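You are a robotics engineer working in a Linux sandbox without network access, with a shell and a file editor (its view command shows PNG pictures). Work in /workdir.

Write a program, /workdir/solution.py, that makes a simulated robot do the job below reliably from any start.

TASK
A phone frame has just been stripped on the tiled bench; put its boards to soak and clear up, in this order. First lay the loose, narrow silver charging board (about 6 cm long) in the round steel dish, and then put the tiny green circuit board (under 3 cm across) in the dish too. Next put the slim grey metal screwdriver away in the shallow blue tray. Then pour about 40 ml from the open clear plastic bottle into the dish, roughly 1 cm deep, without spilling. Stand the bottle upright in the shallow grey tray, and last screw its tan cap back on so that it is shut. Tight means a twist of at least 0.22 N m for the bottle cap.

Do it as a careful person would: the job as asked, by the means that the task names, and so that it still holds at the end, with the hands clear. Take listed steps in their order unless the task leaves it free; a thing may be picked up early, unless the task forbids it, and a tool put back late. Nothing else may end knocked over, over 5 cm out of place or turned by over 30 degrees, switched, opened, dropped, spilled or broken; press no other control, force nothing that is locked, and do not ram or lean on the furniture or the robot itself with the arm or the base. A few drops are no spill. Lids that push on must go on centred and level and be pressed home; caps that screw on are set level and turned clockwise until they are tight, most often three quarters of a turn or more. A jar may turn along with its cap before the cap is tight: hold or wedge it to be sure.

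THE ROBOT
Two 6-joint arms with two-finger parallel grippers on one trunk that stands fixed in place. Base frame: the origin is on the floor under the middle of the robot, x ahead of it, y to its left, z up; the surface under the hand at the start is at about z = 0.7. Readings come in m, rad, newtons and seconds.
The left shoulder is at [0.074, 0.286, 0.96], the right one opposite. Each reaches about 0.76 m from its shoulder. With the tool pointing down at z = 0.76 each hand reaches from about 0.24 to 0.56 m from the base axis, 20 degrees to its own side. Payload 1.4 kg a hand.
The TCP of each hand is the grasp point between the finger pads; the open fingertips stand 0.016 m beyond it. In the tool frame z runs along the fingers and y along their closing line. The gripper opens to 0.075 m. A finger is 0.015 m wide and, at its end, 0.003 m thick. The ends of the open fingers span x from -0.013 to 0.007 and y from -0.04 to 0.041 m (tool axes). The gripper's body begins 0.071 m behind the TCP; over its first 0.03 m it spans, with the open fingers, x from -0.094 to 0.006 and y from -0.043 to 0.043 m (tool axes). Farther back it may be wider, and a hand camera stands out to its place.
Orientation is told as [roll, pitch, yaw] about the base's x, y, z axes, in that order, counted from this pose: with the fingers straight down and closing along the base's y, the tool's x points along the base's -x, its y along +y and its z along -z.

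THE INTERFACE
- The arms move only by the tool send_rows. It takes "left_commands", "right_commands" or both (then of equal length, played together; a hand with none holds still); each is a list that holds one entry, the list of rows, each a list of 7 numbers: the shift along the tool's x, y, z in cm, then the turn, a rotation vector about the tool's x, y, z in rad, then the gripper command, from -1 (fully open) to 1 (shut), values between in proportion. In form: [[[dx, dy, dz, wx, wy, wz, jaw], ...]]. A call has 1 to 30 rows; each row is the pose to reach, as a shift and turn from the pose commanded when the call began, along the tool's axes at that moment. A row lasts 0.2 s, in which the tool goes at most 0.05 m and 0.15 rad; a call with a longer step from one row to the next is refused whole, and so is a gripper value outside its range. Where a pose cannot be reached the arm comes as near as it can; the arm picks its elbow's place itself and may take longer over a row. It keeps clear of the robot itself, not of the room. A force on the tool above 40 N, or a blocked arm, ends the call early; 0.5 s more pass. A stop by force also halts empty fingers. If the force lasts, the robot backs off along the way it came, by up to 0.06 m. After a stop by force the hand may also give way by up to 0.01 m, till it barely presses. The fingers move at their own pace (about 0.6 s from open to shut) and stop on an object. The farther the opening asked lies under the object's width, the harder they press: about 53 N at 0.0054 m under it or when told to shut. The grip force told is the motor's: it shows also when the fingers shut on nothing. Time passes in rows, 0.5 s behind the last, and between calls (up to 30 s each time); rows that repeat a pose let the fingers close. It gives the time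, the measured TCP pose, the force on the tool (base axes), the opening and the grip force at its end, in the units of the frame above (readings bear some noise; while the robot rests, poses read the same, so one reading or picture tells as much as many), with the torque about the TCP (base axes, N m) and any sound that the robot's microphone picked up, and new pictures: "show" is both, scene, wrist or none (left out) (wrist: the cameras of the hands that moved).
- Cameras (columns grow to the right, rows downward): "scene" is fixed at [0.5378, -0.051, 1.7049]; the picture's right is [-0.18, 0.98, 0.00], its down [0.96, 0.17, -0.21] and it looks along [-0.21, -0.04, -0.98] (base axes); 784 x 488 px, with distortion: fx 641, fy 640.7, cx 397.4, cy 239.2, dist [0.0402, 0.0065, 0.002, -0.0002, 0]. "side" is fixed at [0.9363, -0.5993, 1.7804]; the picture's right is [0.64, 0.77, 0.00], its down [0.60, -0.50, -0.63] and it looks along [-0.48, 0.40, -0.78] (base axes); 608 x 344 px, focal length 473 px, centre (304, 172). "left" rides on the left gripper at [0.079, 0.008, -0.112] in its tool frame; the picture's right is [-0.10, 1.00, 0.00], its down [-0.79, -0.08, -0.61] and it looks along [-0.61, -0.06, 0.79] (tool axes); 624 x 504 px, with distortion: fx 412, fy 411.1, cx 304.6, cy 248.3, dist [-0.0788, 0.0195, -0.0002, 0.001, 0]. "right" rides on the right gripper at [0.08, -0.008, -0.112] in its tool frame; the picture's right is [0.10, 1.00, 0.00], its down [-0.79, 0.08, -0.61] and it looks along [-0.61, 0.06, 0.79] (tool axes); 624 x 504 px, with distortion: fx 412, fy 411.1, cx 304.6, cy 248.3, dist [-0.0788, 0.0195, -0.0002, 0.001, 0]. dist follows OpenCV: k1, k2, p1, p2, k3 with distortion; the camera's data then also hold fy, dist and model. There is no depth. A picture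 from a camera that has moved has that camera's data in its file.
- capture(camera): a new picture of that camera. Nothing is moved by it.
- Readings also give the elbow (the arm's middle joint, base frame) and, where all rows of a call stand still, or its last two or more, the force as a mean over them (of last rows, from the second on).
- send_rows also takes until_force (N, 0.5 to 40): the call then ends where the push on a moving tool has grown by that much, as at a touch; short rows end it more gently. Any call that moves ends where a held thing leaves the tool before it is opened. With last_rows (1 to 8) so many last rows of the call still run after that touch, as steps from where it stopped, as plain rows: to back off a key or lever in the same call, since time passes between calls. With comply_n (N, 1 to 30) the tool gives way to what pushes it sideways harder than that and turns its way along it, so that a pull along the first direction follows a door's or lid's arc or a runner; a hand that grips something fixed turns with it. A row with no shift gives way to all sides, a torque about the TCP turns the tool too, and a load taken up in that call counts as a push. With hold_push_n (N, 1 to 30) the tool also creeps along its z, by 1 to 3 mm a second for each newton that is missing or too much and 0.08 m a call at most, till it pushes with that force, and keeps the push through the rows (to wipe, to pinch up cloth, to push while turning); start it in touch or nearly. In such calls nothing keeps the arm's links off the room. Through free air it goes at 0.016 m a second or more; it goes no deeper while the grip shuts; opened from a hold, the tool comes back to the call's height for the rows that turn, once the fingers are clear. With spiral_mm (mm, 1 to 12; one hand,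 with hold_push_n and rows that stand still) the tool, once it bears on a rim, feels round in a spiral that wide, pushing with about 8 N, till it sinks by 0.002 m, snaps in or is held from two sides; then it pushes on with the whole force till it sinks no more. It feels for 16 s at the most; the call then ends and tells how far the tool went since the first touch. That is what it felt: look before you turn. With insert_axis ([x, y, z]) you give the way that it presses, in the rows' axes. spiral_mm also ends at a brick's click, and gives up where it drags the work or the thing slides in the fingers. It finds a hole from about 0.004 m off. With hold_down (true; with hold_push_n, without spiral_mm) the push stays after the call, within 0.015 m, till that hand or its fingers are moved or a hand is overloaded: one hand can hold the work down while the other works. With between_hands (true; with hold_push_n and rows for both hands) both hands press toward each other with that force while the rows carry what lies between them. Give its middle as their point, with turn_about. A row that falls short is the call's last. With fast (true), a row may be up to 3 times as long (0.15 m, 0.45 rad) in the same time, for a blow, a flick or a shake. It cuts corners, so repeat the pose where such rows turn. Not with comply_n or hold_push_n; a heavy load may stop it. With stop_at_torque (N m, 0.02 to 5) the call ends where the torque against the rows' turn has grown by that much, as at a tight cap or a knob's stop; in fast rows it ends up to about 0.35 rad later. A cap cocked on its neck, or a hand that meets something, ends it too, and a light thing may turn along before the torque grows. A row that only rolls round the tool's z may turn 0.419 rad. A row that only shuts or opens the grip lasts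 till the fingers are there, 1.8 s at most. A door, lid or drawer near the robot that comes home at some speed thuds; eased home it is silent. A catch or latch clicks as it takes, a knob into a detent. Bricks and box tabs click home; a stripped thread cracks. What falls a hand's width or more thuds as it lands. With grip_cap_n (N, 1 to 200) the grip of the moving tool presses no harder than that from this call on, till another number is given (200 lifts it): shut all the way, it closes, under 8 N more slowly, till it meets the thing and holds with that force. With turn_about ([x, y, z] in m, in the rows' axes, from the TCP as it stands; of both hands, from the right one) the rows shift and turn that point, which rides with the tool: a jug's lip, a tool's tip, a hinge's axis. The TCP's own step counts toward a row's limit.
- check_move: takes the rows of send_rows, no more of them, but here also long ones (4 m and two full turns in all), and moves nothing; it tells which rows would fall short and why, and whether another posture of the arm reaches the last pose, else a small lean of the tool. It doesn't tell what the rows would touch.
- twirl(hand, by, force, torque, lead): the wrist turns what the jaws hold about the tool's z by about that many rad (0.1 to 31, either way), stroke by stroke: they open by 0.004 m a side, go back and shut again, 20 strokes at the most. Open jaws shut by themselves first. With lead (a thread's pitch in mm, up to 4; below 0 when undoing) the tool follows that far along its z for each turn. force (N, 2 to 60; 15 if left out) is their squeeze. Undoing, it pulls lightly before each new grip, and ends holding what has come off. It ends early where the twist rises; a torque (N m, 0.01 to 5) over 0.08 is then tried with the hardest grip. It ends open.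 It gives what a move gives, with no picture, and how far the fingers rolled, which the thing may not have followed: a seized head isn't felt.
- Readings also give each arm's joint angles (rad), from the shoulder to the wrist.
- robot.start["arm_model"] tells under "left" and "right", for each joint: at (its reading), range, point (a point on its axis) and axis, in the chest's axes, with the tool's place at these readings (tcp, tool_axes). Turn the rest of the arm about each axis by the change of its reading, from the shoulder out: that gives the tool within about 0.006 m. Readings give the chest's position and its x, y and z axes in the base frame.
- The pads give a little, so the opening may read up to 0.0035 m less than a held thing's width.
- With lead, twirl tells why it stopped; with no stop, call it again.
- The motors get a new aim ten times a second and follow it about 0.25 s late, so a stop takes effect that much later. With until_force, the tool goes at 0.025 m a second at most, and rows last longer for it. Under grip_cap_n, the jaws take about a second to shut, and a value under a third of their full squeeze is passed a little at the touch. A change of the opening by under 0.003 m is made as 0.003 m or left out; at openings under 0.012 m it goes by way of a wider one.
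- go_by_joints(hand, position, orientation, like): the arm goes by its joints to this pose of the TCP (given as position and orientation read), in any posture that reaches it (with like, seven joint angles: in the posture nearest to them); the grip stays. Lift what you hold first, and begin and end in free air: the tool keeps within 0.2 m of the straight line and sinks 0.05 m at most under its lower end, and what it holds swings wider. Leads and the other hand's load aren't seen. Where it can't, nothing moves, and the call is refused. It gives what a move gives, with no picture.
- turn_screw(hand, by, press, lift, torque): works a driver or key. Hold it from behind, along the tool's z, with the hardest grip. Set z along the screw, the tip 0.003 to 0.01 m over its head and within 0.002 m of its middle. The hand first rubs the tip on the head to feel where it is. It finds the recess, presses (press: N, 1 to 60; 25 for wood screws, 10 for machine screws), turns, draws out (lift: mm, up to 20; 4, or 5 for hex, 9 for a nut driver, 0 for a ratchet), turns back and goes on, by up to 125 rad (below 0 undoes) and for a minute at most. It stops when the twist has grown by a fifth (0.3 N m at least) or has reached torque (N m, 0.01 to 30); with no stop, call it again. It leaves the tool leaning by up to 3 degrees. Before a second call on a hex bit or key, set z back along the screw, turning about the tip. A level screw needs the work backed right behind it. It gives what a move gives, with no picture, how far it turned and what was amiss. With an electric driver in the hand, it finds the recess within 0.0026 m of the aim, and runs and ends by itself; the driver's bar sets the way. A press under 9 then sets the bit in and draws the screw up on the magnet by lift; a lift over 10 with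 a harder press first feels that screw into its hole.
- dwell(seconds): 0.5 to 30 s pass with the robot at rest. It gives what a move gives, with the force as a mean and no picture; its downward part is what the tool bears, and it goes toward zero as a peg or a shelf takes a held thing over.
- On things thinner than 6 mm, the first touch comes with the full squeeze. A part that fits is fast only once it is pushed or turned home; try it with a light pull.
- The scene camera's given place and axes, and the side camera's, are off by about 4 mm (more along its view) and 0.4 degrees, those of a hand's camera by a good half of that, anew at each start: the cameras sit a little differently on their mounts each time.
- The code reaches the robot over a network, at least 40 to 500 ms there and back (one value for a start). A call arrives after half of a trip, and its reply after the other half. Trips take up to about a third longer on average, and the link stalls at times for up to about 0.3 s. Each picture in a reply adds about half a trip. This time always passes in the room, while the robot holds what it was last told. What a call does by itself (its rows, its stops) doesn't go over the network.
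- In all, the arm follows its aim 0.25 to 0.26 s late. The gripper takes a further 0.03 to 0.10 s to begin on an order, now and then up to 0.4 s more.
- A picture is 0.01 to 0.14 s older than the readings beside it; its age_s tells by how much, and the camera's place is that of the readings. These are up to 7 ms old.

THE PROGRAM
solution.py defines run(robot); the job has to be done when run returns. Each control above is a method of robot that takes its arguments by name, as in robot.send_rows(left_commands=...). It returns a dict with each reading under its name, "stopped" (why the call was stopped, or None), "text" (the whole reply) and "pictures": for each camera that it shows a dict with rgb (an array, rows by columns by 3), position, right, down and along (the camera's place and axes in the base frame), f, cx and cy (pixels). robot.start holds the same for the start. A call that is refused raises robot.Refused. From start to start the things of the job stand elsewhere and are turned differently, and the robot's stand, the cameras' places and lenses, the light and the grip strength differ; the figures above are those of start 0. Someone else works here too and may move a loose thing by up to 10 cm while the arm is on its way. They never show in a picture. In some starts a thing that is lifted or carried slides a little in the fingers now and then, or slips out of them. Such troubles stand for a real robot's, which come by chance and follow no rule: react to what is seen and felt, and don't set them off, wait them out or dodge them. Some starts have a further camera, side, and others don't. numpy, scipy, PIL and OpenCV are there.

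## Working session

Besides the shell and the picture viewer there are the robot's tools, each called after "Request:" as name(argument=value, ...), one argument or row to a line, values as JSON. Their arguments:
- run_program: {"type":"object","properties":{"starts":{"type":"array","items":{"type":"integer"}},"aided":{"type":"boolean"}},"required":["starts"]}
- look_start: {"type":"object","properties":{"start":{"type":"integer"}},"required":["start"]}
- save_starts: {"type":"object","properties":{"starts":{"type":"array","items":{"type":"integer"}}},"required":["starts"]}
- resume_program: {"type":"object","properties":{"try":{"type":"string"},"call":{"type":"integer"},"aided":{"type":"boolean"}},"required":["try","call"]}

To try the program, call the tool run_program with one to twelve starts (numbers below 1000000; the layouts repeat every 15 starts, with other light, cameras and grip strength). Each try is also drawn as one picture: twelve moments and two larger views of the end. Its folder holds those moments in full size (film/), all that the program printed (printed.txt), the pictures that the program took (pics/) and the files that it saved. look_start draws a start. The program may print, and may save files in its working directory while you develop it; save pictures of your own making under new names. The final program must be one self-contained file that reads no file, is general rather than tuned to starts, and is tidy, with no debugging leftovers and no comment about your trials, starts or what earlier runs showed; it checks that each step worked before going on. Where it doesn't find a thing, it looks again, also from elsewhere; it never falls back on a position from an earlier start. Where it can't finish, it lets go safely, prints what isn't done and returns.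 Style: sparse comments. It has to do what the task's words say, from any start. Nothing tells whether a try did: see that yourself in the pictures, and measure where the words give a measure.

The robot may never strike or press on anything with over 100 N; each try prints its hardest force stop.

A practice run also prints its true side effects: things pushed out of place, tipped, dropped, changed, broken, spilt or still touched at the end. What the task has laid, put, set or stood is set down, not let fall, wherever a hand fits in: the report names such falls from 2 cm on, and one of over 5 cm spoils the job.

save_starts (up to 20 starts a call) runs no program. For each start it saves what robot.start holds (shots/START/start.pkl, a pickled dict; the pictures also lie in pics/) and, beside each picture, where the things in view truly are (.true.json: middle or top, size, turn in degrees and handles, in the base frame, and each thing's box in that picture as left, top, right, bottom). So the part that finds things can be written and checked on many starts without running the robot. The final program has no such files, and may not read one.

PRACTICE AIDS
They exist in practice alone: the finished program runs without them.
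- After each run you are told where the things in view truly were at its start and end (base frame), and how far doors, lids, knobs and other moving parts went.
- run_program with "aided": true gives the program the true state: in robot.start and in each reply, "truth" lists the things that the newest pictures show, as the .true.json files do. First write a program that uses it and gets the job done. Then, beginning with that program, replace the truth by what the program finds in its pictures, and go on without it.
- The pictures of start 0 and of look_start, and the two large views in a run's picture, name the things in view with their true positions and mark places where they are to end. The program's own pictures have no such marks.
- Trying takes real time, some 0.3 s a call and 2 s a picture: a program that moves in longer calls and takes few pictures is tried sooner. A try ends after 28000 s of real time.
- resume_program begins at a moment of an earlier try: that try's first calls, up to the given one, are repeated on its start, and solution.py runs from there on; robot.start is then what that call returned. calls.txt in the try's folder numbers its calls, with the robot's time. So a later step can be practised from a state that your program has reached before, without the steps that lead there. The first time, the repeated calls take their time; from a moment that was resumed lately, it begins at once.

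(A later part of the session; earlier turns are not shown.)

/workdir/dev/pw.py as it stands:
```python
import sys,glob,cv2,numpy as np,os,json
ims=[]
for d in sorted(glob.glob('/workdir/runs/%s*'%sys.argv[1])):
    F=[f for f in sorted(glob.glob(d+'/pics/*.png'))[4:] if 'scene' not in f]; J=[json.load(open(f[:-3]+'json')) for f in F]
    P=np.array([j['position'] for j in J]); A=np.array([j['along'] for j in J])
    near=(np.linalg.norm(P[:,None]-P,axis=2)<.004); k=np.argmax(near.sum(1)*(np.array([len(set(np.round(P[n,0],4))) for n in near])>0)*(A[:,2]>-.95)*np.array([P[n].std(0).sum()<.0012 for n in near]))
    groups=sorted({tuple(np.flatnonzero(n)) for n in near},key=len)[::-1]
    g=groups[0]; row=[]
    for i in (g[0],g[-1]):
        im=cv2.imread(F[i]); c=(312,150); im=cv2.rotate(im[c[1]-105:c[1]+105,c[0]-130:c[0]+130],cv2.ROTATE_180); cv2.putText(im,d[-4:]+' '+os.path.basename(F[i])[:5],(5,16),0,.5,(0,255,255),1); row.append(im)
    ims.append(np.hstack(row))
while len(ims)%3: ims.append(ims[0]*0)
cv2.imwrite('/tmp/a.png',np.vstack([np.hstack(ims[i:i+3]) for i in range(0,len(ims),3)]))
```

View /tmp/b.png

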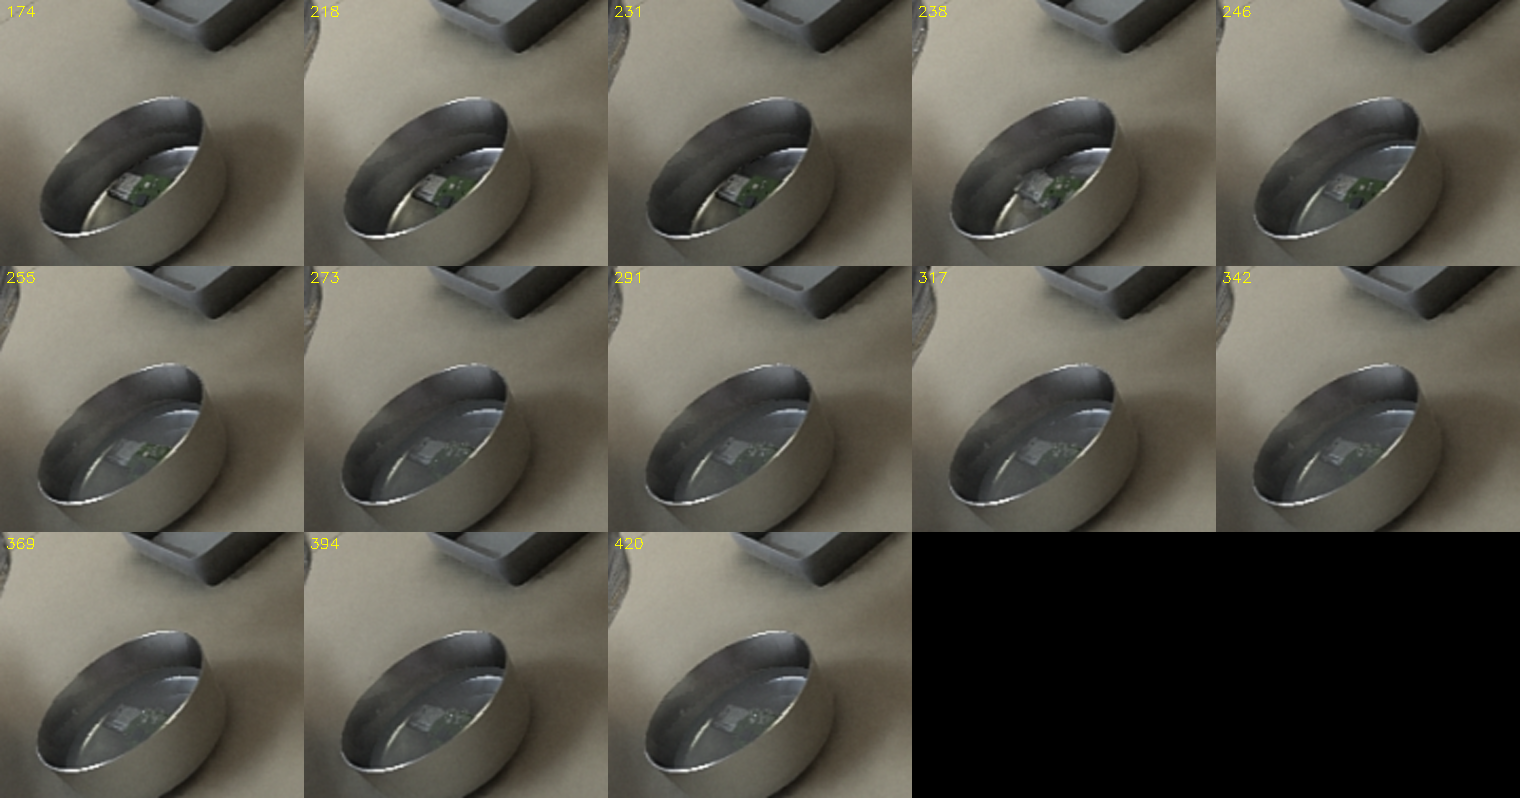

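View /tmp/a.png

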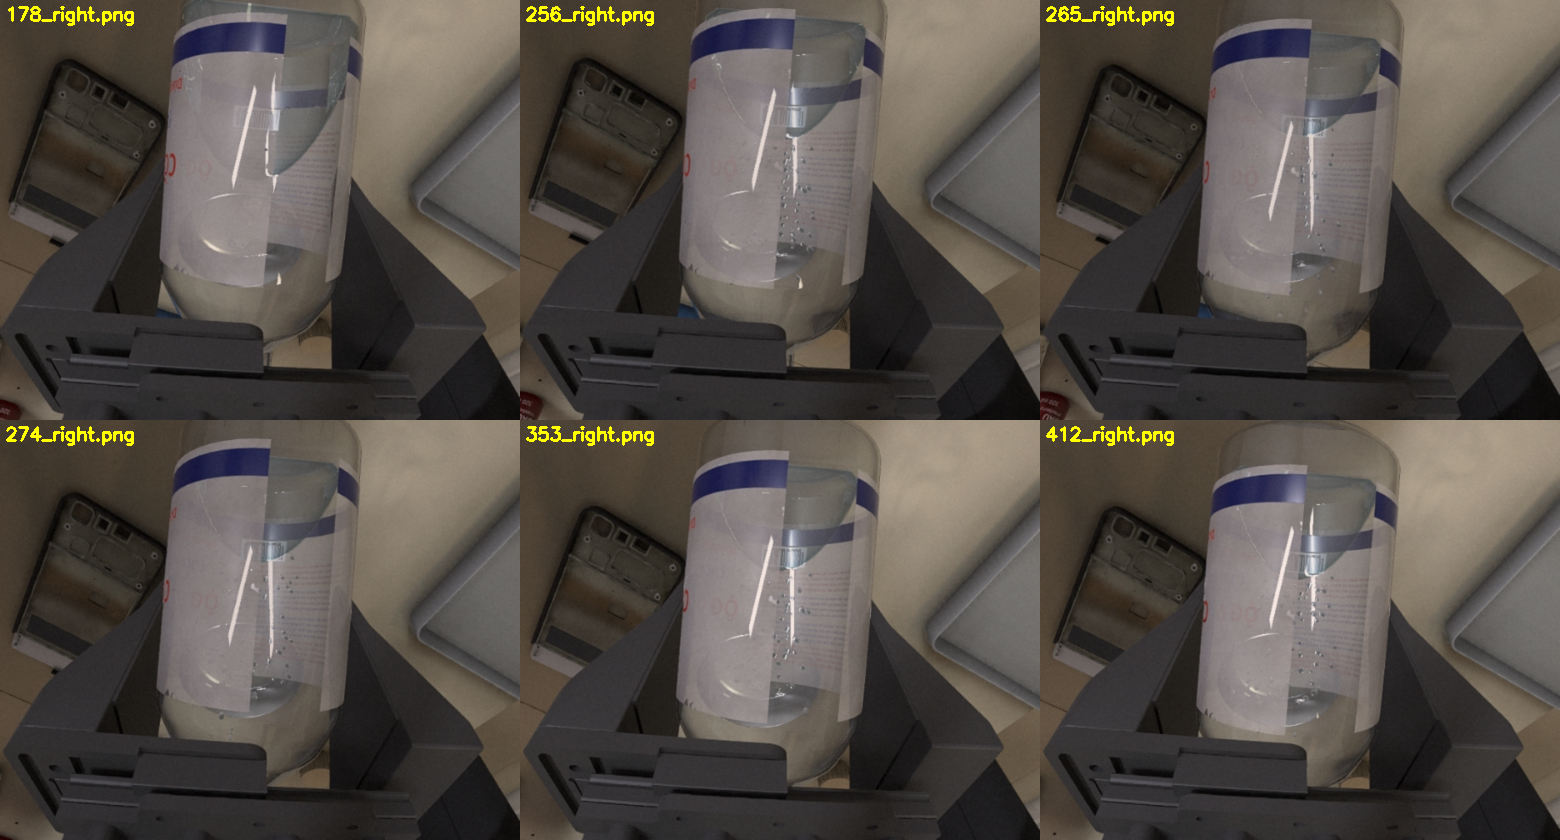

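Request:
run_program(
  starts=[1068,1069,1070,1071,1072,1073,1074,1075],
)

```text
start 1068: the program ran to its end; ended at 753 s after 300 calls; force stops 0; side effects: none; picture: runs/076_start1068/film.png
truly, at the start (base frame, m): charging board middle [0.374, 0.064, 0.702], turned -70.0 degrees; dish top [0.479, 0.01, 0.704], turned -144.0 degrees; small circuit board middle [0.272, 0.097, 0.701], turned 152.0 degrees; steel alcohol dish middle [0.479, 0.01, 0.716], turned -144.0 degrees; grey precision screwdriver middle [0.275, 0.33, 0.704], turned -80.0 degrees; board tray top [0.52, 0.19, 0.702], turned -90.0 degrees; alcohol bottle middle [0.591, -0.24, 0.778], turned 148.0 degrees; scrap tray top [0.34, -0.18, 0.702], turned 108.0 degrees; bottle cap middle [0.34, -0.01, 0.711], turned -90.0 degrees; grey scrap tray middle [0.34, -0.18, 0.712], turned 108.0 degrees; blue board tray middle [0.52, 0.19, 0.712], turned -90.0 degrees; foil tape strip middle [0.584, -0.012, 0.702], turned -90.0 degrees; empty red can middle [0.566, 0.404, 0.768], turned -132.0 degrees; foil tape tail middle [0.604, -0.012, 0.702], turned to -0.2 degrees (shut 0.0, open 100.0); foil tape tail middle [0.62, -0.012, 0.702], turned to 0.2 degrees (shut 0.0, open 100.0)
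truly, at the end (base frame, m): charging board middle [0.477, 0.009, 0.706], turned -29.0 degrees; dish top [0.479, 0.01, 0.704], turned -144.0 degrees; small circuit board middle [0.475, 0.011, 0.708], turned 53.0 degrees; steel alcohol dish middle [0.479, 0.01, 0.716], turned -144.0 degrees; grey precision screwdriver middle [0.519, 0.194, 0.706], turned -110.0 degrees; board tray top [0.52, 0.19, 0.702], turned -90.0 degrees; alcohol bottle middle [0.325, -0.179, 0.78], turned -157.0 degrees; scrap tray top [0.34, -0.18, 0.702], turned 108.0 degrees; bottle cap middle [0.325, -0.179, 0.85], turned 51.0 degrees; grey scrap tray middle [0.34, -0.18, 0.712], turned 108.0 degrees; empty red can middle [0.566, 0.404, 0.768], turned -132.0 degrees
truly, parts that move: foil tape tail turns from 0 (shut) to 100 (open) degrees: -0.2 at the start, -0.2 to -0.2 on the way, -0.2 at the end; foil tape tail turns from 0 (shut) to 100 (open) degrees: 0.2 at the start, 0.2 to 0.2 on the way, 0.2 at the end; near board catch slides from 0 (shut) to 1 (open) mm: -0 at the start, -0 to -0 on the way, -0 at the end; far board catch slides from 0 (shut) to 1 (open) mm: -0 at the start, -0 to -0 on the way, -0 at the end; curved tweezers arm turns from 0 (shut) to 4 (open) degrees: -0 at the start, -0 to -0 on the way, -0 at the end; foil tape tail turns from 0 (shut) to 100 (open) degrees: -0.2 at the start, -0.2 to -0.2 on the way, -0.2 at the end
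Poured about 40 ml.

start 1069: the program ran to its end; ended at 742 s after 313 calls; force stops 0; side effects: none; picture: runs/076_start1069/film.png
truly, at the start (base frame, m): charging board middle [0.351, 0.145, 0.702], turned 121.0 degrees; dish top [0.449, 0.091, 0.704], turned 64.0 degrees; small circuit board middle [0.324, 0.197, 0.701], turned 99.0 degrees; steel alcohol dish middle [0.449, 0.091, 0.716], turned 64.0 degrees; grey precision screwdriver middle [0.38, 0.282, 0.704], turned 151.0 degrees; board tray top [0.52, 0.29, 0.702], turned -90.0 degrees; alcohol bottle middle [0.587, -0.184, 0.778], turned 6.0 degrees; scrap tray top [0.382, -0.128, 0.702], turned 18.0 degrees; bottle cap middle [0.34, 0.09, 0.711], turned -90.0 degrees; grey scrap tray middle [0.382, -0.128, 0.712], turned 18.0 degrees; blue board tray middle [0.52, 0.29, 0.712], turned -90.0 degrees; foil tape strip middle [0.584, 0.088, 0.702], turned -90.0 degrees; foil tape tail middle [0.604, 0.088, 0.702], turned to -0.2 degrees (shut 0.0, open 100.0); stripped phone frame middle [0.6, 0.05, 0.703], turned -90.0 degrees; foil tape tail middle [0.62, 0.088, 0.702], turned to 0.2 degrees (shut 0.0, open 100.0)
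truly, at the end (base frame, m): charging board middle [0.449, 0.091, 0.706], turned 139.0 degrees; dish top [0.449, 0.091, 0.704], turned 64.0 degrees; small circuit board middle [0.441, 0.108, 0.706], turned -38.0 degrees; steel alcohol dish middle [0.449, 0.091, 0.716], turned 64.0 degrees; grey precision screwdriver middle [0.516, 0.292, 0.706], turned 110.0 degrees; board tray top [0.52, 0.29, 0.702], turned -90.0 degrees; alcohol bottle middle [0.366, -0.135, 0.78], turned 48.0 degrees; scrap tray top [0.382, -0.128, 0.702], turned 17.0 degrees; bottle cap middle [0.366, -0.135, 0.85], turned -22.0 degrees; sponge middle [0.43, -0.658, 0.716]; empty red can middle [0.566, 0.504, 0.768], turned -132.0 degrees; blue phone cover middle [0.325, -0.745, 0.711], turned 0.0 degrees; blue donor phone middle [0.325, -0.745, 0.706], turned 0.0 degrees; blue board tray middle [0.52, 0.29, 0.712], turned -90.0 degrees; donor phone screen middle [0.325, -0.745, 0.701], slid to 0.0001 (shut 0.0, open 0.001); grey scrap tray middle [0.382, -0.128, 0.712], turned 17.0 degrees
truly, parts that move: foil tape tail turns from 0 (shut) to 100 (open) degrees: -0.2 at the start, -0.2 to -0.2 on the way, -0.2 at the end; foil tape tail turns from 0 (shut) to 100 (open) degrees: 0.2 at the start, 0.2 to 0.2 on the way, 0.2 at the end; foil tape tail turns from 0 (shut) to 100 (open) degrees: -0.2 at the start, -0.2 to -0.2 on the way, -0.2 at the end; far board catch slides from 0 (shut) to 1 (open) mm: -0 at the start, -0 to -0 on the way, -0 at the end; near board catch slides from 0 (shut) to 1 (open) mm: -0 at the start, -0 to -0 on the way, -0 at the end; donor phone screen slides from 0 (shut) to 1 (open) mm: 0.1 at the start, 0.1 to 0.1 on the way, 0.1 at the end
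Poured about 42 ml.

start 1070: the program ran to its end; ended at 983 s after 344 calls; force stops 0; side effects: none; picture: runs/076_start1070/film.png
truly, at the start (base frame, m): charging board middle [0.41, 0.084, 0.702], turned -163.0 degrees; dish top [0.435, -0.01, 0.704], turned 87.0 degrees; small circuit board middle [0.259, 0.103, 0.701], turned 40.0 degrees; steel alcohol dish middle [0.435, -0.01, 0.716], turned 87.0 degrees; grey precision screwdriver middle [0.362, 0.28, 0.704], turned -155.0 degrees; board tray top [0.52, 0.19, 0.702], turned -90.0 degrees; alcohol bottle middle [0.628, -0.363, 0.778], turned 97.0 degrees; scrap tray top [0.355, -0.263, 0.702], turned 58.0 degrees; grey scrap tray middle [0.355, -0.263, 0.712], turned 58.0 degrees; bottle cap middle [0.34, -0.01, 0.711], turned -90.0 degrees; blue board tray middle [0.52, 0.19, 0.712], turned -90.0 degrees; foil tape strip middle [0.584, -0.012, 0.702], turned -90.0 degrees; foil tape tail middle [0.604, -0.012, 0.702], turned to -0.2 degrees (shut 0.0, open 100.0); stripped phone frame middle [0.6, -0.05, 0.703], turned -90.0 degrees; foil tape tail middle [0.62, -0.012, 0.702], turned to 0.2 degrees (shut 0.0, open 100.0); empty red can middle [0.566, 0.404, 0.768], turned -132.0 degrees
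truly, at the end (base frame, m): charging board middle [0.433, -0.008, 0.706], turned 161.0 degrees; dish top [0.434, -0.01, 0.704], turned 87.0 degrees; small circuit board middle [0.435, -0.006, 0.708], turned 60.0 degrees; steel alcohol dish middle [0.434, -0.01, 0.716], turned 87.0 degrees; grey precision screwdriver middle [0.518, 0.186, 0.706], turned -120.0 degrees; board tray top [0.52, 0.19, 0.702], turned -90.0 degrees; alcohol bottle middle [0.343, -0.264, 0.78], turned 154.0 degrees; scrap tray top [0.355, -0.263, 0.702], turned 58.0 degrees; bottle cap middle [0.343, -0.264, 0.85], turned -42.0 degrees; grey scrap tray middle [0.355, -0.263, 0.712], turned 58.0 degrees; empty red can middle [0.566, 0.404, 0.768], turned -132.0 degrees
truly, parts that move: foil tape tail turns from 0 (shut) to 100 (open) degrees: -0.2 at the start, -0.2 to -0.2 on the way, -0.2 at the end; foil tape tail turns from 0 (shut) to 100 (open) degrees: 0.2 at the start, 0.2 to 0.2 on the way, 0.2 at the end; foil tape tail turns from 0 (shut) to 100 (open) degrees: -0.2 at the start, -0.2 to -0.2 on the way, -0.2 at the end; near board catch slides from 0 (shut) to 1 (open) mm: -0 at the start, -0 to -0 on the way, -0 at the end; far board catch slides from 0 (shut) to 1 (open) mm: -0 at the start, -0 to -0 on the way, -0 at the end; curved tweezers arm turns from 0 (shut) to 4 (open) degrees: -0 at the start, -0 to -0 on the way, -0 at the end
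Trying again: the left arm was stopped: stopped in row 4 (left hand): the held thing left the tool; the commanded pose is now the measured one.
Trying again: the right arm was stopped: stopped in row 3 (right hand): the held thing left the tool; the commanded pose is now the measured one.
Trying again: the chip is not between the fingers.
Poured about 39 ml.

start 1071: the program ran to its end; ended at 752 s after 300 calls; force stops 0; side effects: none; picture: runs/076_start1071/film.png
truly, at the start (base frame, m): charging board middle [0.335, 0.094, 0.702], turned 16.0 degrees; dish top [0.518, -0.009, 0.704], turned -79.0 degrees; small circuit board middle [0.369, 0.185, 0.701], turned 161.0 degrees; steel alcohol dish middle [0.518, -0.009, 0.716], turned -79.0 degrees; grey precision screwdriver middle [0.342, 0.378, 0.704], turned 119.0 degrees; board tray top [0.57, 0.24, 0.702], turned -90.0 degrees; alcohol bottle middle [0.67, -0.278, 0.778], turned -24.0 degrees; scrap tray top [0.429, -0.212, 0.702], turned -58.0 degrees; grey scrap tray middle [0.429, -0.212, 0.712], turned -58.0 degrees; bottle cap middle [0.39, 0.04, 0.711], turned -90.0 degrees; foil tape strip middle [0.634, 0.038, 0.702], turned -90.0 degrees; stripped phone frame middle [0.65, 0.0, 0.703], turned -90.0 degrees
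truly, at the end (base frame, m): charging board middle [0.517, -0.009, 0.706], turned 41.0 degrees; dish top [0.518, -0.009, 0.704], turned -79.0 degrees; small circuit board middle [0.519, -0.005, 0.708], turned 38.0 degrees; steel alcohol dish middle [0.518, -0.009, 0.716], turned -79.0 degrees; grey precision screwdriver middle [0.568, 0.242, 0.706], turned 70.0 degrees; board tray top [0.57, 0.24, 0.702], turned -90.0 degrees; alcohol bottle middle [0.408, -0.215, 0.78], turned 14.0 degrees; scrap tray top [0.429, -0.213, 0.702], turned -58.0 degrees; bottle cap middle [0.408, -0.215, 0.85], turned -9.0 degrees; grey scrap tray middle [0.429, -0.213, 0.712], turned -58.0 degrees; empty red can middle [0.616, 0.454, 0.768], turned -132.0 degrees
truly, parts that move: foil tape tail turns from 0 (shut) to 100 (open) degrees: -0.2 at the start, -0.2 to -0.2 on the way, -0.2 at the end; foil tape tail turns from 0 (shut) to 100 (open) degrees: 0.2 at the start, 0.2 to 0.2 on the way, 0.2 at the end; foil tape tail turns from 0 (shut) to 100 (open) degrees: -0.2 at the start, -0.2 to -0.2 on the way, -0.2 at the end; near board catch slides from 0 (shut) to 1 (open) mm: -0 at the start, -0 to -0 on the way, -0 at the end; far board catch slides from 0 (shut) to 1 (open) mm: -0 at the start, -0 to -0 on the way, -0 at the end; curved tweezers arm turns from 0 (shut) to 4 (open) degrees: -0 at the start, -0 to -0 on the way, -0 at the end
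Trying again: the bottle has slid too far to pour this way.
Poured about 40 ml.

start 1072: the program ran to its end; ended at 722 s after 296 calls; force stops 0; side effects: none; picture: runs/076_start1072/film.png
truly, at the start (base frame, m): charging board middle [0.254, 0.147, 0.702], turned 23.0 degrees; dish top [0.436, -0.008, 0.704], turned 161.0 degrees; small circuit board middle [0.376, 0.206, 0.701], turned -143.0 degrees; steel alcohol dish middle [0.436, -0.008, 0.716], turned 161.0 degrees; grey precision screwdriver middle [0.227, 0.285, 0.704], turned -103.0 degrees; board tray top [0.47, 0.24, 0.702], turned -90.0 degrees; alcohol bottle middle [0.534, -0.159, 0.778], turned -119.0 degrees; scrap tray top [0.256, -0.158, 0.702], turned 76.0 degrees; bottle cap middle [0.29, 0.04, 0.711], turned -90.0 degrees; grey scrap tray middle [0.256, -0.158, 0.712], turned 76.0 degrees; blue board tray middle [0.47, 0.24, 0.712], turned -90.0 degrees; foil tape strip middle [0.534, 0.038, 0.702], turned -90.0 degrees; stripped phone frame middle [0.55, 0.0, 0.703], turned -90.0 degrees; foil tape tail middle [0.554, 0.038, 0.702], turned to -0.2 degrees (shut 0.0, open 100.0); foil tape tail middle [0.57, 0.038, 0.702], turned to 0.2 degrees (shut 0.0, open 100.0)
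truly, at the end (base frame, m): charging board middle [0.447, -0.066, 0.706], turned -59.0 degrees; dish top [0.449, -0.066, 0.704], turned 167.0 degrees; small circuit board middle [0.448, -0.075, 0.707], turned -114.0 degrees; steel alcohol dish middle [0.449, -0.066, 0.716], turned 167.0 degrees; grey precision screwdriver middle [0.471, 0.241, 0.706], turned -110.0 degrees; board tray top [0.47, 0.24, 0.702], turned -90.0 degrees; alcohol bottle middle [0.243, -0.153, 0.78], turned 147.0 degrees; scrap tray top [0.256, -0.158, 0.702], turned 76.0 degrees; bottle cap middle [0.243, -0.153, 0.85], turned 32.0 degrees; empty red can middle [0.516, 0.454, 0.768], turned -132.0 degrees; grey scrap tray middle [0.256, -0.158, 0.712], turned 76.0 degrees; blue board tray middle [0.47, 0.24, 0.712], turned -90.0 degrees; sponge middle [0.38, -0.708, 0.716]; narrow charger lead tip middle [0.543, -0.443, 0.703], turned 179.0 degrees; yellow power strip middle [0.554, -0.576, 0.726], turned -104.0 degrees
truly, parts that move: foil tape tail turns from 0 (shut) to 100 (open) degrees: -0.2 at the start, -0.2 to -0.2 on the way, -0.2 at the end; foil tape tail turns from 0 (shut) to 100 (open) degrees: 0.2 at the start, 0.2 to 0.2 on the way, 0.2 at the end; pliers handle turns from 0 (shut) to 38 (open) degrees: 0 at the start, 0 to 0 on the way, 0 at the end; curved tweezers arm turns from 0 (shut) to 4 (open) degrees: -0 at the start, -0 to -0 on the way, -0 at the end; near board catch slides from 0 (shut) to 1 (open) mm: -0 at the start, -0 to -0 on the way, -0 at the end; far board catch slides from 0 (shut) to 1 (open) mm: -0 at the start, -0 to -0 on the way, -0 at the end; foil tape tail turns from 0 (shut) to 100 (open) degrees: -0.2 at the start, -0.2 to -0.2 on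 the way, -0.2 at the end
Poured about 38 ml.

start 1073: the program ran to its end; ended at 959 s after 343 calls; force stops 0; side effects: none; picture: runs/076_start1073/film.png
truly, at the start (base frame, m): charging board middle [0.252, 0.194, 0.702], turned 3.0 degrees; dish top [0.49, 0.074, 0.704], turned 12.0 degrees; small circuit board middle [0.325, 0.334, 0.701], turned 169.0 degrees; steel alcohol dish middle [0.49, 0.074, 0.716], turned 12.0 degrees; grey precision screwdriver middle [0.388, 0.196, 0.704], turned 140.0 degrees; board tray top [0.52, 0.24, 0.702], turned -90.0 degrees; alcohol bottle middle [0.604, -0.235, 0.778], turned 60.0 degrees; scrap tray top [0.352, -0.109, 0.702], turned -23.0 degrees; bottle cap middle [0.34, 0.04, 0.711], turned -90.0 degrees; grey scrap tray middle [0.352, -0.109, 0.712], turned -23.0 degrees; blue board tray middle [0.52, 0.24, 0.712], turned -90.0 degrees; foil tape strip middle [0.584, 0.038, 0.702], turned -90.0 degrees; foil tape tail middle [0.604, 0.038, 0.702], turned to -0.2 degrees (shut 0.0, open 100.0); stripped phone frame middle [0.6, 0.0, 0.703], turned -90.0 degrees; foil tape tail middle [0.62, 0.038, 0.702], turned to 0.2 degrees (shut 0.0, open 100.0)
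truly, at the end (base frame, m): charging board middle [0.488, 0.073, 0.706], turned -20.0 degrees; dish top [0.49, 0.074, 0.704], turned 12.0 degrees; small circuit board middle [0.487, 0.078, 0.709], turned 79.0 degrees; steel alcohol dish middle [0.49, 0.074, 0.716], turned 12.0 degrees; grey precision screwdriver middle [0.519, 0.238, 0.706], turned 120.0 degrees; board tray top [0.52, 0.24, 0.702], turned -90.0 degrees; alcohol bottle middle [0.333, -0.109, 0.78], turned 122.0 degrees; scrap tray top [0.352, -0.109, 0.702], turned -23.0 degrees; bottle cap middle [0.333, -0.109, 0.85], turned 68.0 degrees; empty red can middle [0.566, 0.454, 0.768], turned -132.0 degrees; grey scrap tray middle [0.352, -0.109, 0.712], turned -23.0 degrees; sponge middle [0.43, -0.708, 0.716]; blue board tray middle [0.52, 0.24, 0.712], turned -90.0 degrees
truly, parts that move: foil tape tail turns from 0 (shut) to 100 (open) degrees: -0.2 at the start, -0.2 to -0.2 on the way, -0.2 at the end; foil tape tail turns from 0 (shut) to 100 (open) degrees: 0.2 at the start, 0.2 to 0.2 on the way, 0.2 at the end; near board catch slides from 0 (shut) to 1 (open) mm: -0 at the start, -0 to -0 on the way, -0 at the end; pliers handle turns from 0 (shut) to 38 (open) degrees: 0 at the start, 0 to 0 on the way, 0 at the end; curved tweezers arm turns from 0 (shut) to 4 (open) degrees: -0 at the start, -0 to -0 on the way, -0 at the end; far board catch slides from 0 (shut) to 1 (open) mm: -0 at the start, -0 to -0 on the way, -0 at the end; foil tape tail turns from 0 (shut) to 100 (open) degrees: -0.2 at the start, -0.2 to -0.2 on the way, -0.2 at the end
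Trying again: the screwdriver is not where it was seen.
Poured about 40 ml.

start 1074: the program ran to its end; ended at 743 s after 314 calls; force stops 0; side effects: none; picture: runs/076_start1074/film.png
truly, at the start (base frame, m): charging board middle [0.343, 0.098, 0.702], turned -170.0 degrees; dish top [0.452, -0.013, 0.704], turned -92.0 degrees; small circuit board middle [0.331, 0.276, 0.701], turned -65.0 degrees; steel alcohol dish middle [0.452, -0.013, 0.716], turned -92.0 degrees; grey precision screwdriver middle [0.409, 0.135, 0.704], turned 124.0 degrees; board tray top [0.52, 0.19, 0.702], turned -90.0 degrees; alcohol bottle middle [0.537, -0.345, 0.778], turned -128.0 degrees; scrap tray top [0.379, -0.233, 0.702], turned -109.0 degrees; grey scrap tray middle [0.379, -0.233, 0.712], turned -109.0 degrees; bottle cap middle [0.34, -0.01, 0.711], turned -90.0 degrees; stripped phone frame middle [0.6, -0.05, 0.703], turned -90.0 degrees; foil tape strip middle [0.584, -0.012, 0.702], turned -90.0 degrees; foil tape tail middle [0.604, -0.012, 0.702], turned to -0.2 degrees (shut 0.0, open 100.0); foil tape tail middle [0.62, -0.012, 0.702], turned to 0.2 degrees (shut 0.0, open 100.0); blue board tray middle [0.52, 0.19, 0.712], turned -90.0 degrees
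truly, at the end (base frame, m): charging board middle [0.454, -0.012, 0.706], turned 140.0 degrees; dish top [0.452, -0.013, 0.704], turned -92.0 degrees; small circuit board middle [0.454, -0.024, 0.708], turned -52.0 degrees; steel alcohol dish middle [0.452, -0.013, 0.716], turned -92.0 degrees; grey precision screwdriver middle [0.516, 0.196, 0.706], turned 110.0 degrees; board tray top [0.52, 0.19, 0.702], turned -90.0 degrees; alcohol bottle middle [0.368, -0.232, 0.78], turned -84.0 degrees; scrap tray top [0.379, -0.233, 0.702], turned -109.0 degrees; bottle cap middle [0.368, -0.232, 0.85], turned 12.0 degrees; grey scrap tray middle [0.379, -0.233, 0.712], turned -109.0 degrees; empty red can middle [0.566, 0.404, 0.768], turned -132.0 degrees
truly, parts that move: foil tape tail turns from 0 (shut) to 100 (open) degrees: -0.2 at the start, -0.2 to -0.2 on the way, -0.2 at the end; foil tape tail turns from 0 (shut) to 100 (open) degrees: 0.2 at the start, 0.2 to 0.2 on the way, 0.2 at the end; far board catch slides from 0 (shut) to 1 (open) mm: -0 at the start, -0 to -0 on the way, -0 at the end; near board catch slides from 0 (shut) to 1 (open) mm: -0 at the start, -0 to -0 on the way, -0 at the end; foil tape tail turns from 0 (shut) to 100 (open) degrees: -0.2 at the start, -0.2 to -0.2 on the way, -0.2 at the end
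Trying again: the chip is not between the fingers.
Poured about 40 ml.

start 1075: the program ran to its end; ended at 800 s after 294 calls; force stops 0; side effects: none; picture: runs/076_start1075/film.png
truly, at the start (base frame, m): charging board middle [0.264, 0.091, 0.702], turned 109.0 degrees; dish top [0.487, 0.097, 0.704], turned 70.0 degrees; small circuit board middle [0.296, 0.279, 0.701], turned 133.0 degrees; steel alcohol dish middle [0.487, 0.097, 0.716], turned 70.0 degrees; grey precision screwdriver middle [0.402, 0.366, 0.704], turned -115.0 degrees; board tray top [0.52, 0.29, 0.702], turned -90.0 degrees; alcohol bottle middle [0.66, -0.189, 0.778], turned 103.0 degrees; scrap tray top [0.382, -0.047, 0.702], turned -176.0 degrees; grey scrap tray middle [0.382, -0.047, 0.712], turned -176.0 degrees; bottle cap middle [0.34, 0.09, 0.711], turned -90.0 degrees; blue board tray middle [0.52, 0.29, 0.712], turned -90.0 degrees; foil tape strip middle [0.584, 0.088, 0.702], turned -90.0 degrees; empty red can middle [0.566, 0.504, 0.768], turned -132.0 degrees; foil tape tail middle [0.604, 0.088, 0.702], turned to -0.2 degrees (shut 0.0, open 100.0)
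truly, at the end (base frame, m): charging board middle [0.485, 0.098, 0.706], turned 153.0 degrees; dish top [0.488, 0.098, 0.704], turned 72.0 degrees; small circuit board middle [0.484, 0.1, 0.708], turned 80.0 degrees; steel alcohol dish middle [0.488, 0.098, 0.716], turned 72.0 degrees; grey precision screwdriver middle [0.522, 0.293, 0.706], turned -109.0 degrees; board tray top [0.52, 0.29, 0.702], turned -90.0 degrees; alcohol bottle middle [0.364, -0.056, 0.78], turned 157.0 degrees; scrap tray top [0.382, -0.047, 0.702], turned -176.0 degrees; sponge middle [0.43, -0.658, 0.716]; empty red can middle [0.566, 0.504, 0.768], turned -132.0 degrees; bottle cap middle [0.364, -0.056, 0.85], turned -11.0 degrees; blue board tray middle [0.52, 0.29, 0.712], turned -90.0 degrees; blue phone cover middle [0.325, -0.745, 0.711], turned 0.0 degrees; blue donor phone middle [0.325, -0.745, 0.706], turned 0.0 degrees; donor phone screen middle [0.325, -0.745, 0.701], slid to 0.0001 (shut 0.0, open 0.001)
truly, parts that move: foil tape tail turns from 0 (shut) to 100 (open) degrees: -0.2 at the start, -0.2 to -0.2 on the way, -0.2 at the end; foil tape tail turns from 0 (shut) to 100 (open) degrees: -0.2 at the start, -0.2 to -0.2 on the way, -0.2 at the end; foil tape tail turns from 0 (shut) to 100 (open) degrees: 0.2 at the start, 0.2 to 0.2 on the way, 0.2 at the end; near board catch slides from 0 (shut) to 1 (open) mm: -0 at the start, -0 to -0 on the way, -0 at the end; far board catch slides from 0 (shut) to 1 (open) mm: -0 at the start, -0 to -0 on the way, -0 at the end; curved tweezers arm turns from 0 (shut) to 4 (open) degrees: -0 at the start, -0 to -0 on the way, -0 at the end; donor phone screen slides from 0 (shut) to 1 (open) mm: 0.1 at the start, 0.1 to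 0.1 on the way, 0.1 at the end
Poured about 39 ml.
```

```bash
cd /workdir/dev; md5sum ../solution.py final_c.py ../runs/07[456]_*/solution.py | awk '{print $1}' | sort | uniq -c; grep -nE "open\(|pickle|truth|imwrite|imread|np\.load|np\.save" ../solution.py; python pw.py 076; cp /tmp/a.png /tmp/b.png; ls ../runs/076_start1071/pics/*.png | xargs -n1 basename | sed 's/.png//' | tr '\n' ' '; echo; cat ../runs/07[456]_*/printed.txt | cut -c1-110 | sed 's/stopped in row [0-9]* //' | sort | uniq -c
```

```text
     25 41a1ed8be2037d3228b892b6316248c8
000_left 000_right 000_scene 000_side 004_scene 007_left 009_left 012_left 015_left 017_left 020_left 022_left 025_left 029_right 033_right 036_right 040_right 044_right 047_right 049_right 052_right 055_scene 058_left 067_left 077_scene 078_scene 081_left 090_left 098_scene 099_scene 101_left 111_left 117_scene 118_scene 121_right 124_right 135_right 139_right 142_right 146_right 149_left 152_left 153_right 159_left 160_right 166_left 167_right 173_left 174_right 180_left 181_right 186_left 187_right 193_left 194_right 200_left 201_right 206_left 207_right 213_left 214_right 219_left 222_left 223_right 228_left 230_left 231_right 237_left 239_left 240_right 247_right 249_left 252_left 253_right 258_left 264_scene 265_right 274_right 276_scene 278_right 287_right 289_right 292_right 308_right 313_left 316_left 338_right 
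      1 Poured about 37 ml.
      2 Poured about 38 ml.
     12 Poured about 39 ml.
      6 Poured about 40 ml.
      1 Poured about 41 ml.
      1 Poured about 42 ml.
      1 Trying again: the bottle has slid too far to pour this way.
      6 Trying again: the chip is not between the fingers.
      1 Trying again: the hands are too close together at the dish.
      2 Trying again: the left arm was stopped: (left hand): the held thing left the tool; the comman
      3 Trying again: the right arm was stopped: (right hand): the held thing left the tool; the comm
      1 Trying again: the screwdriver is not where it was seen.
```

View /workdir/runs/076_start1072/film.png

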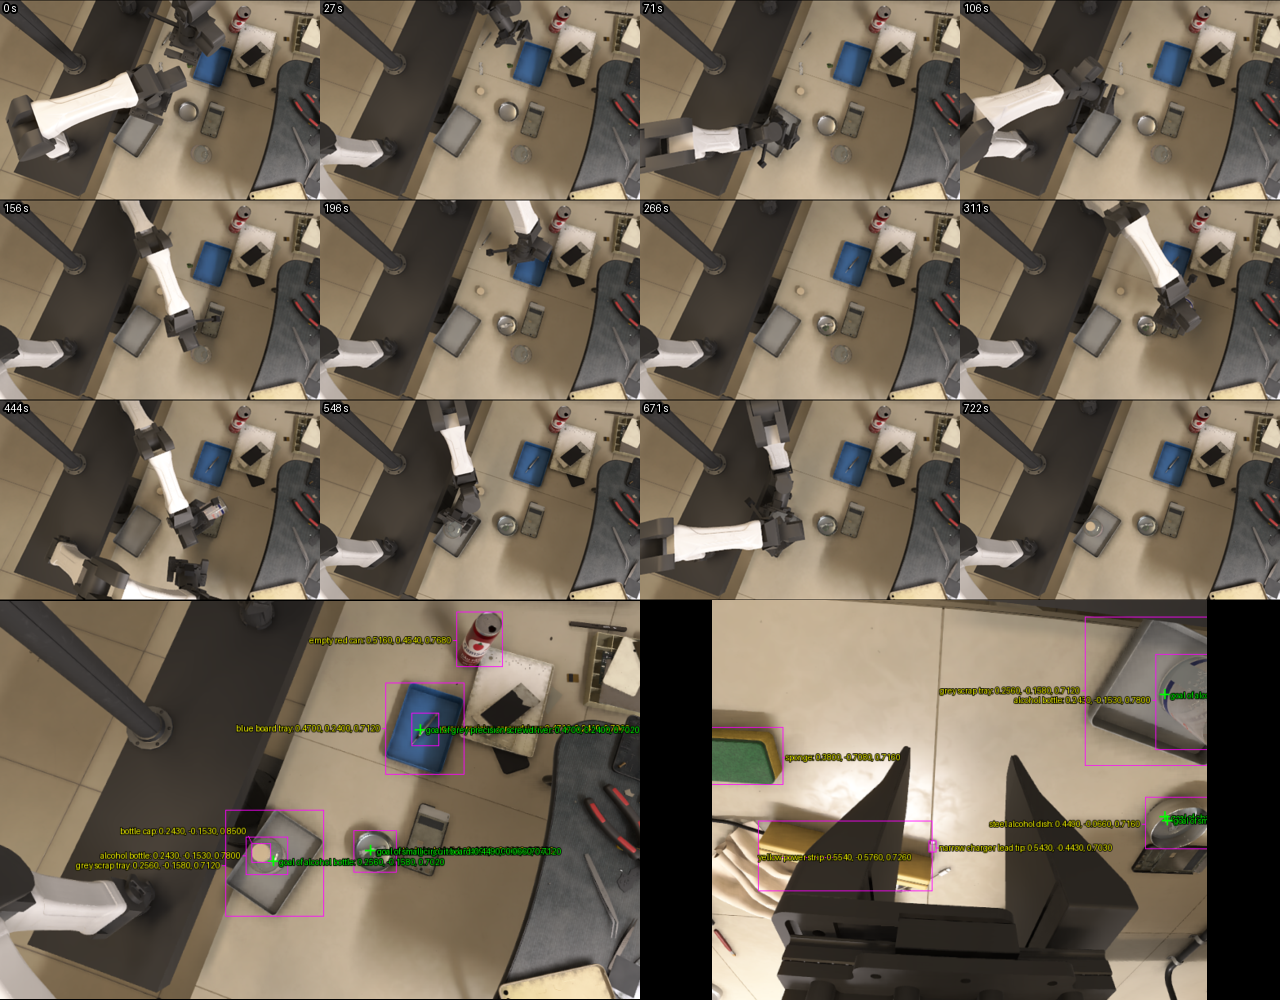

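View /tmp/b.png

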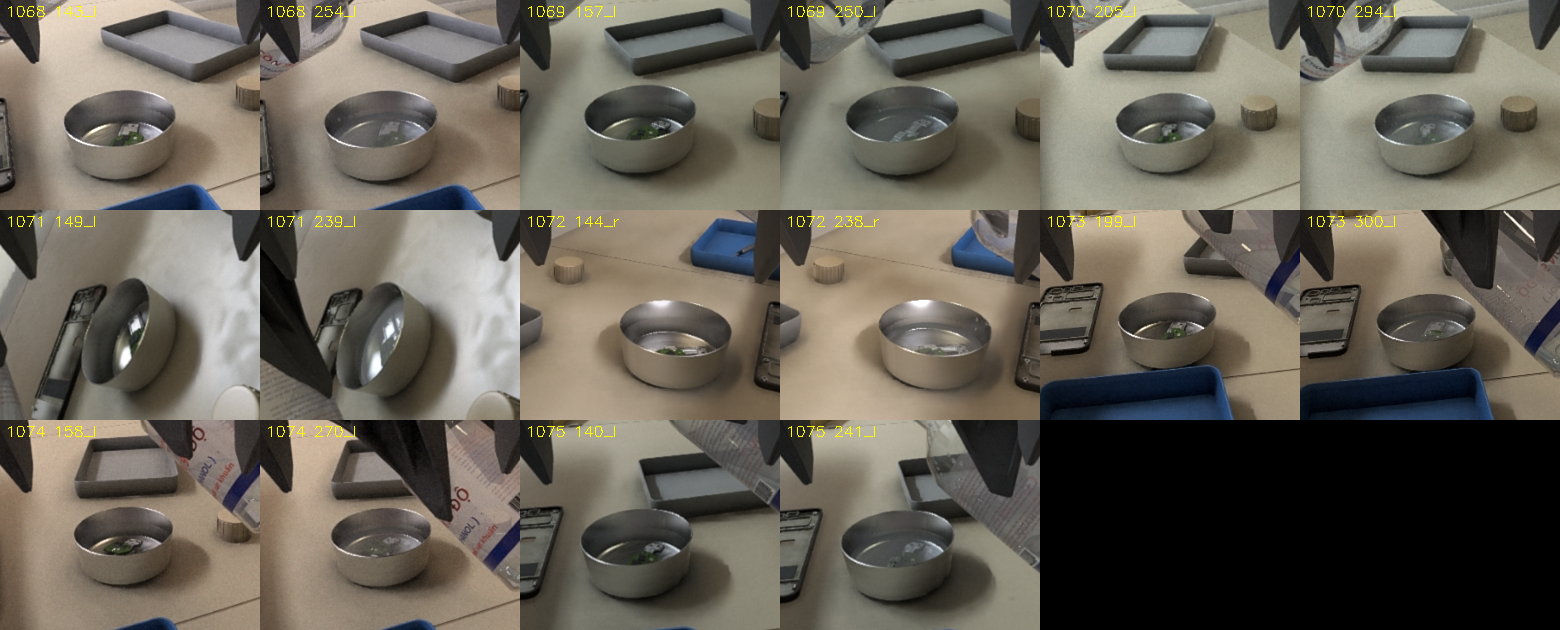

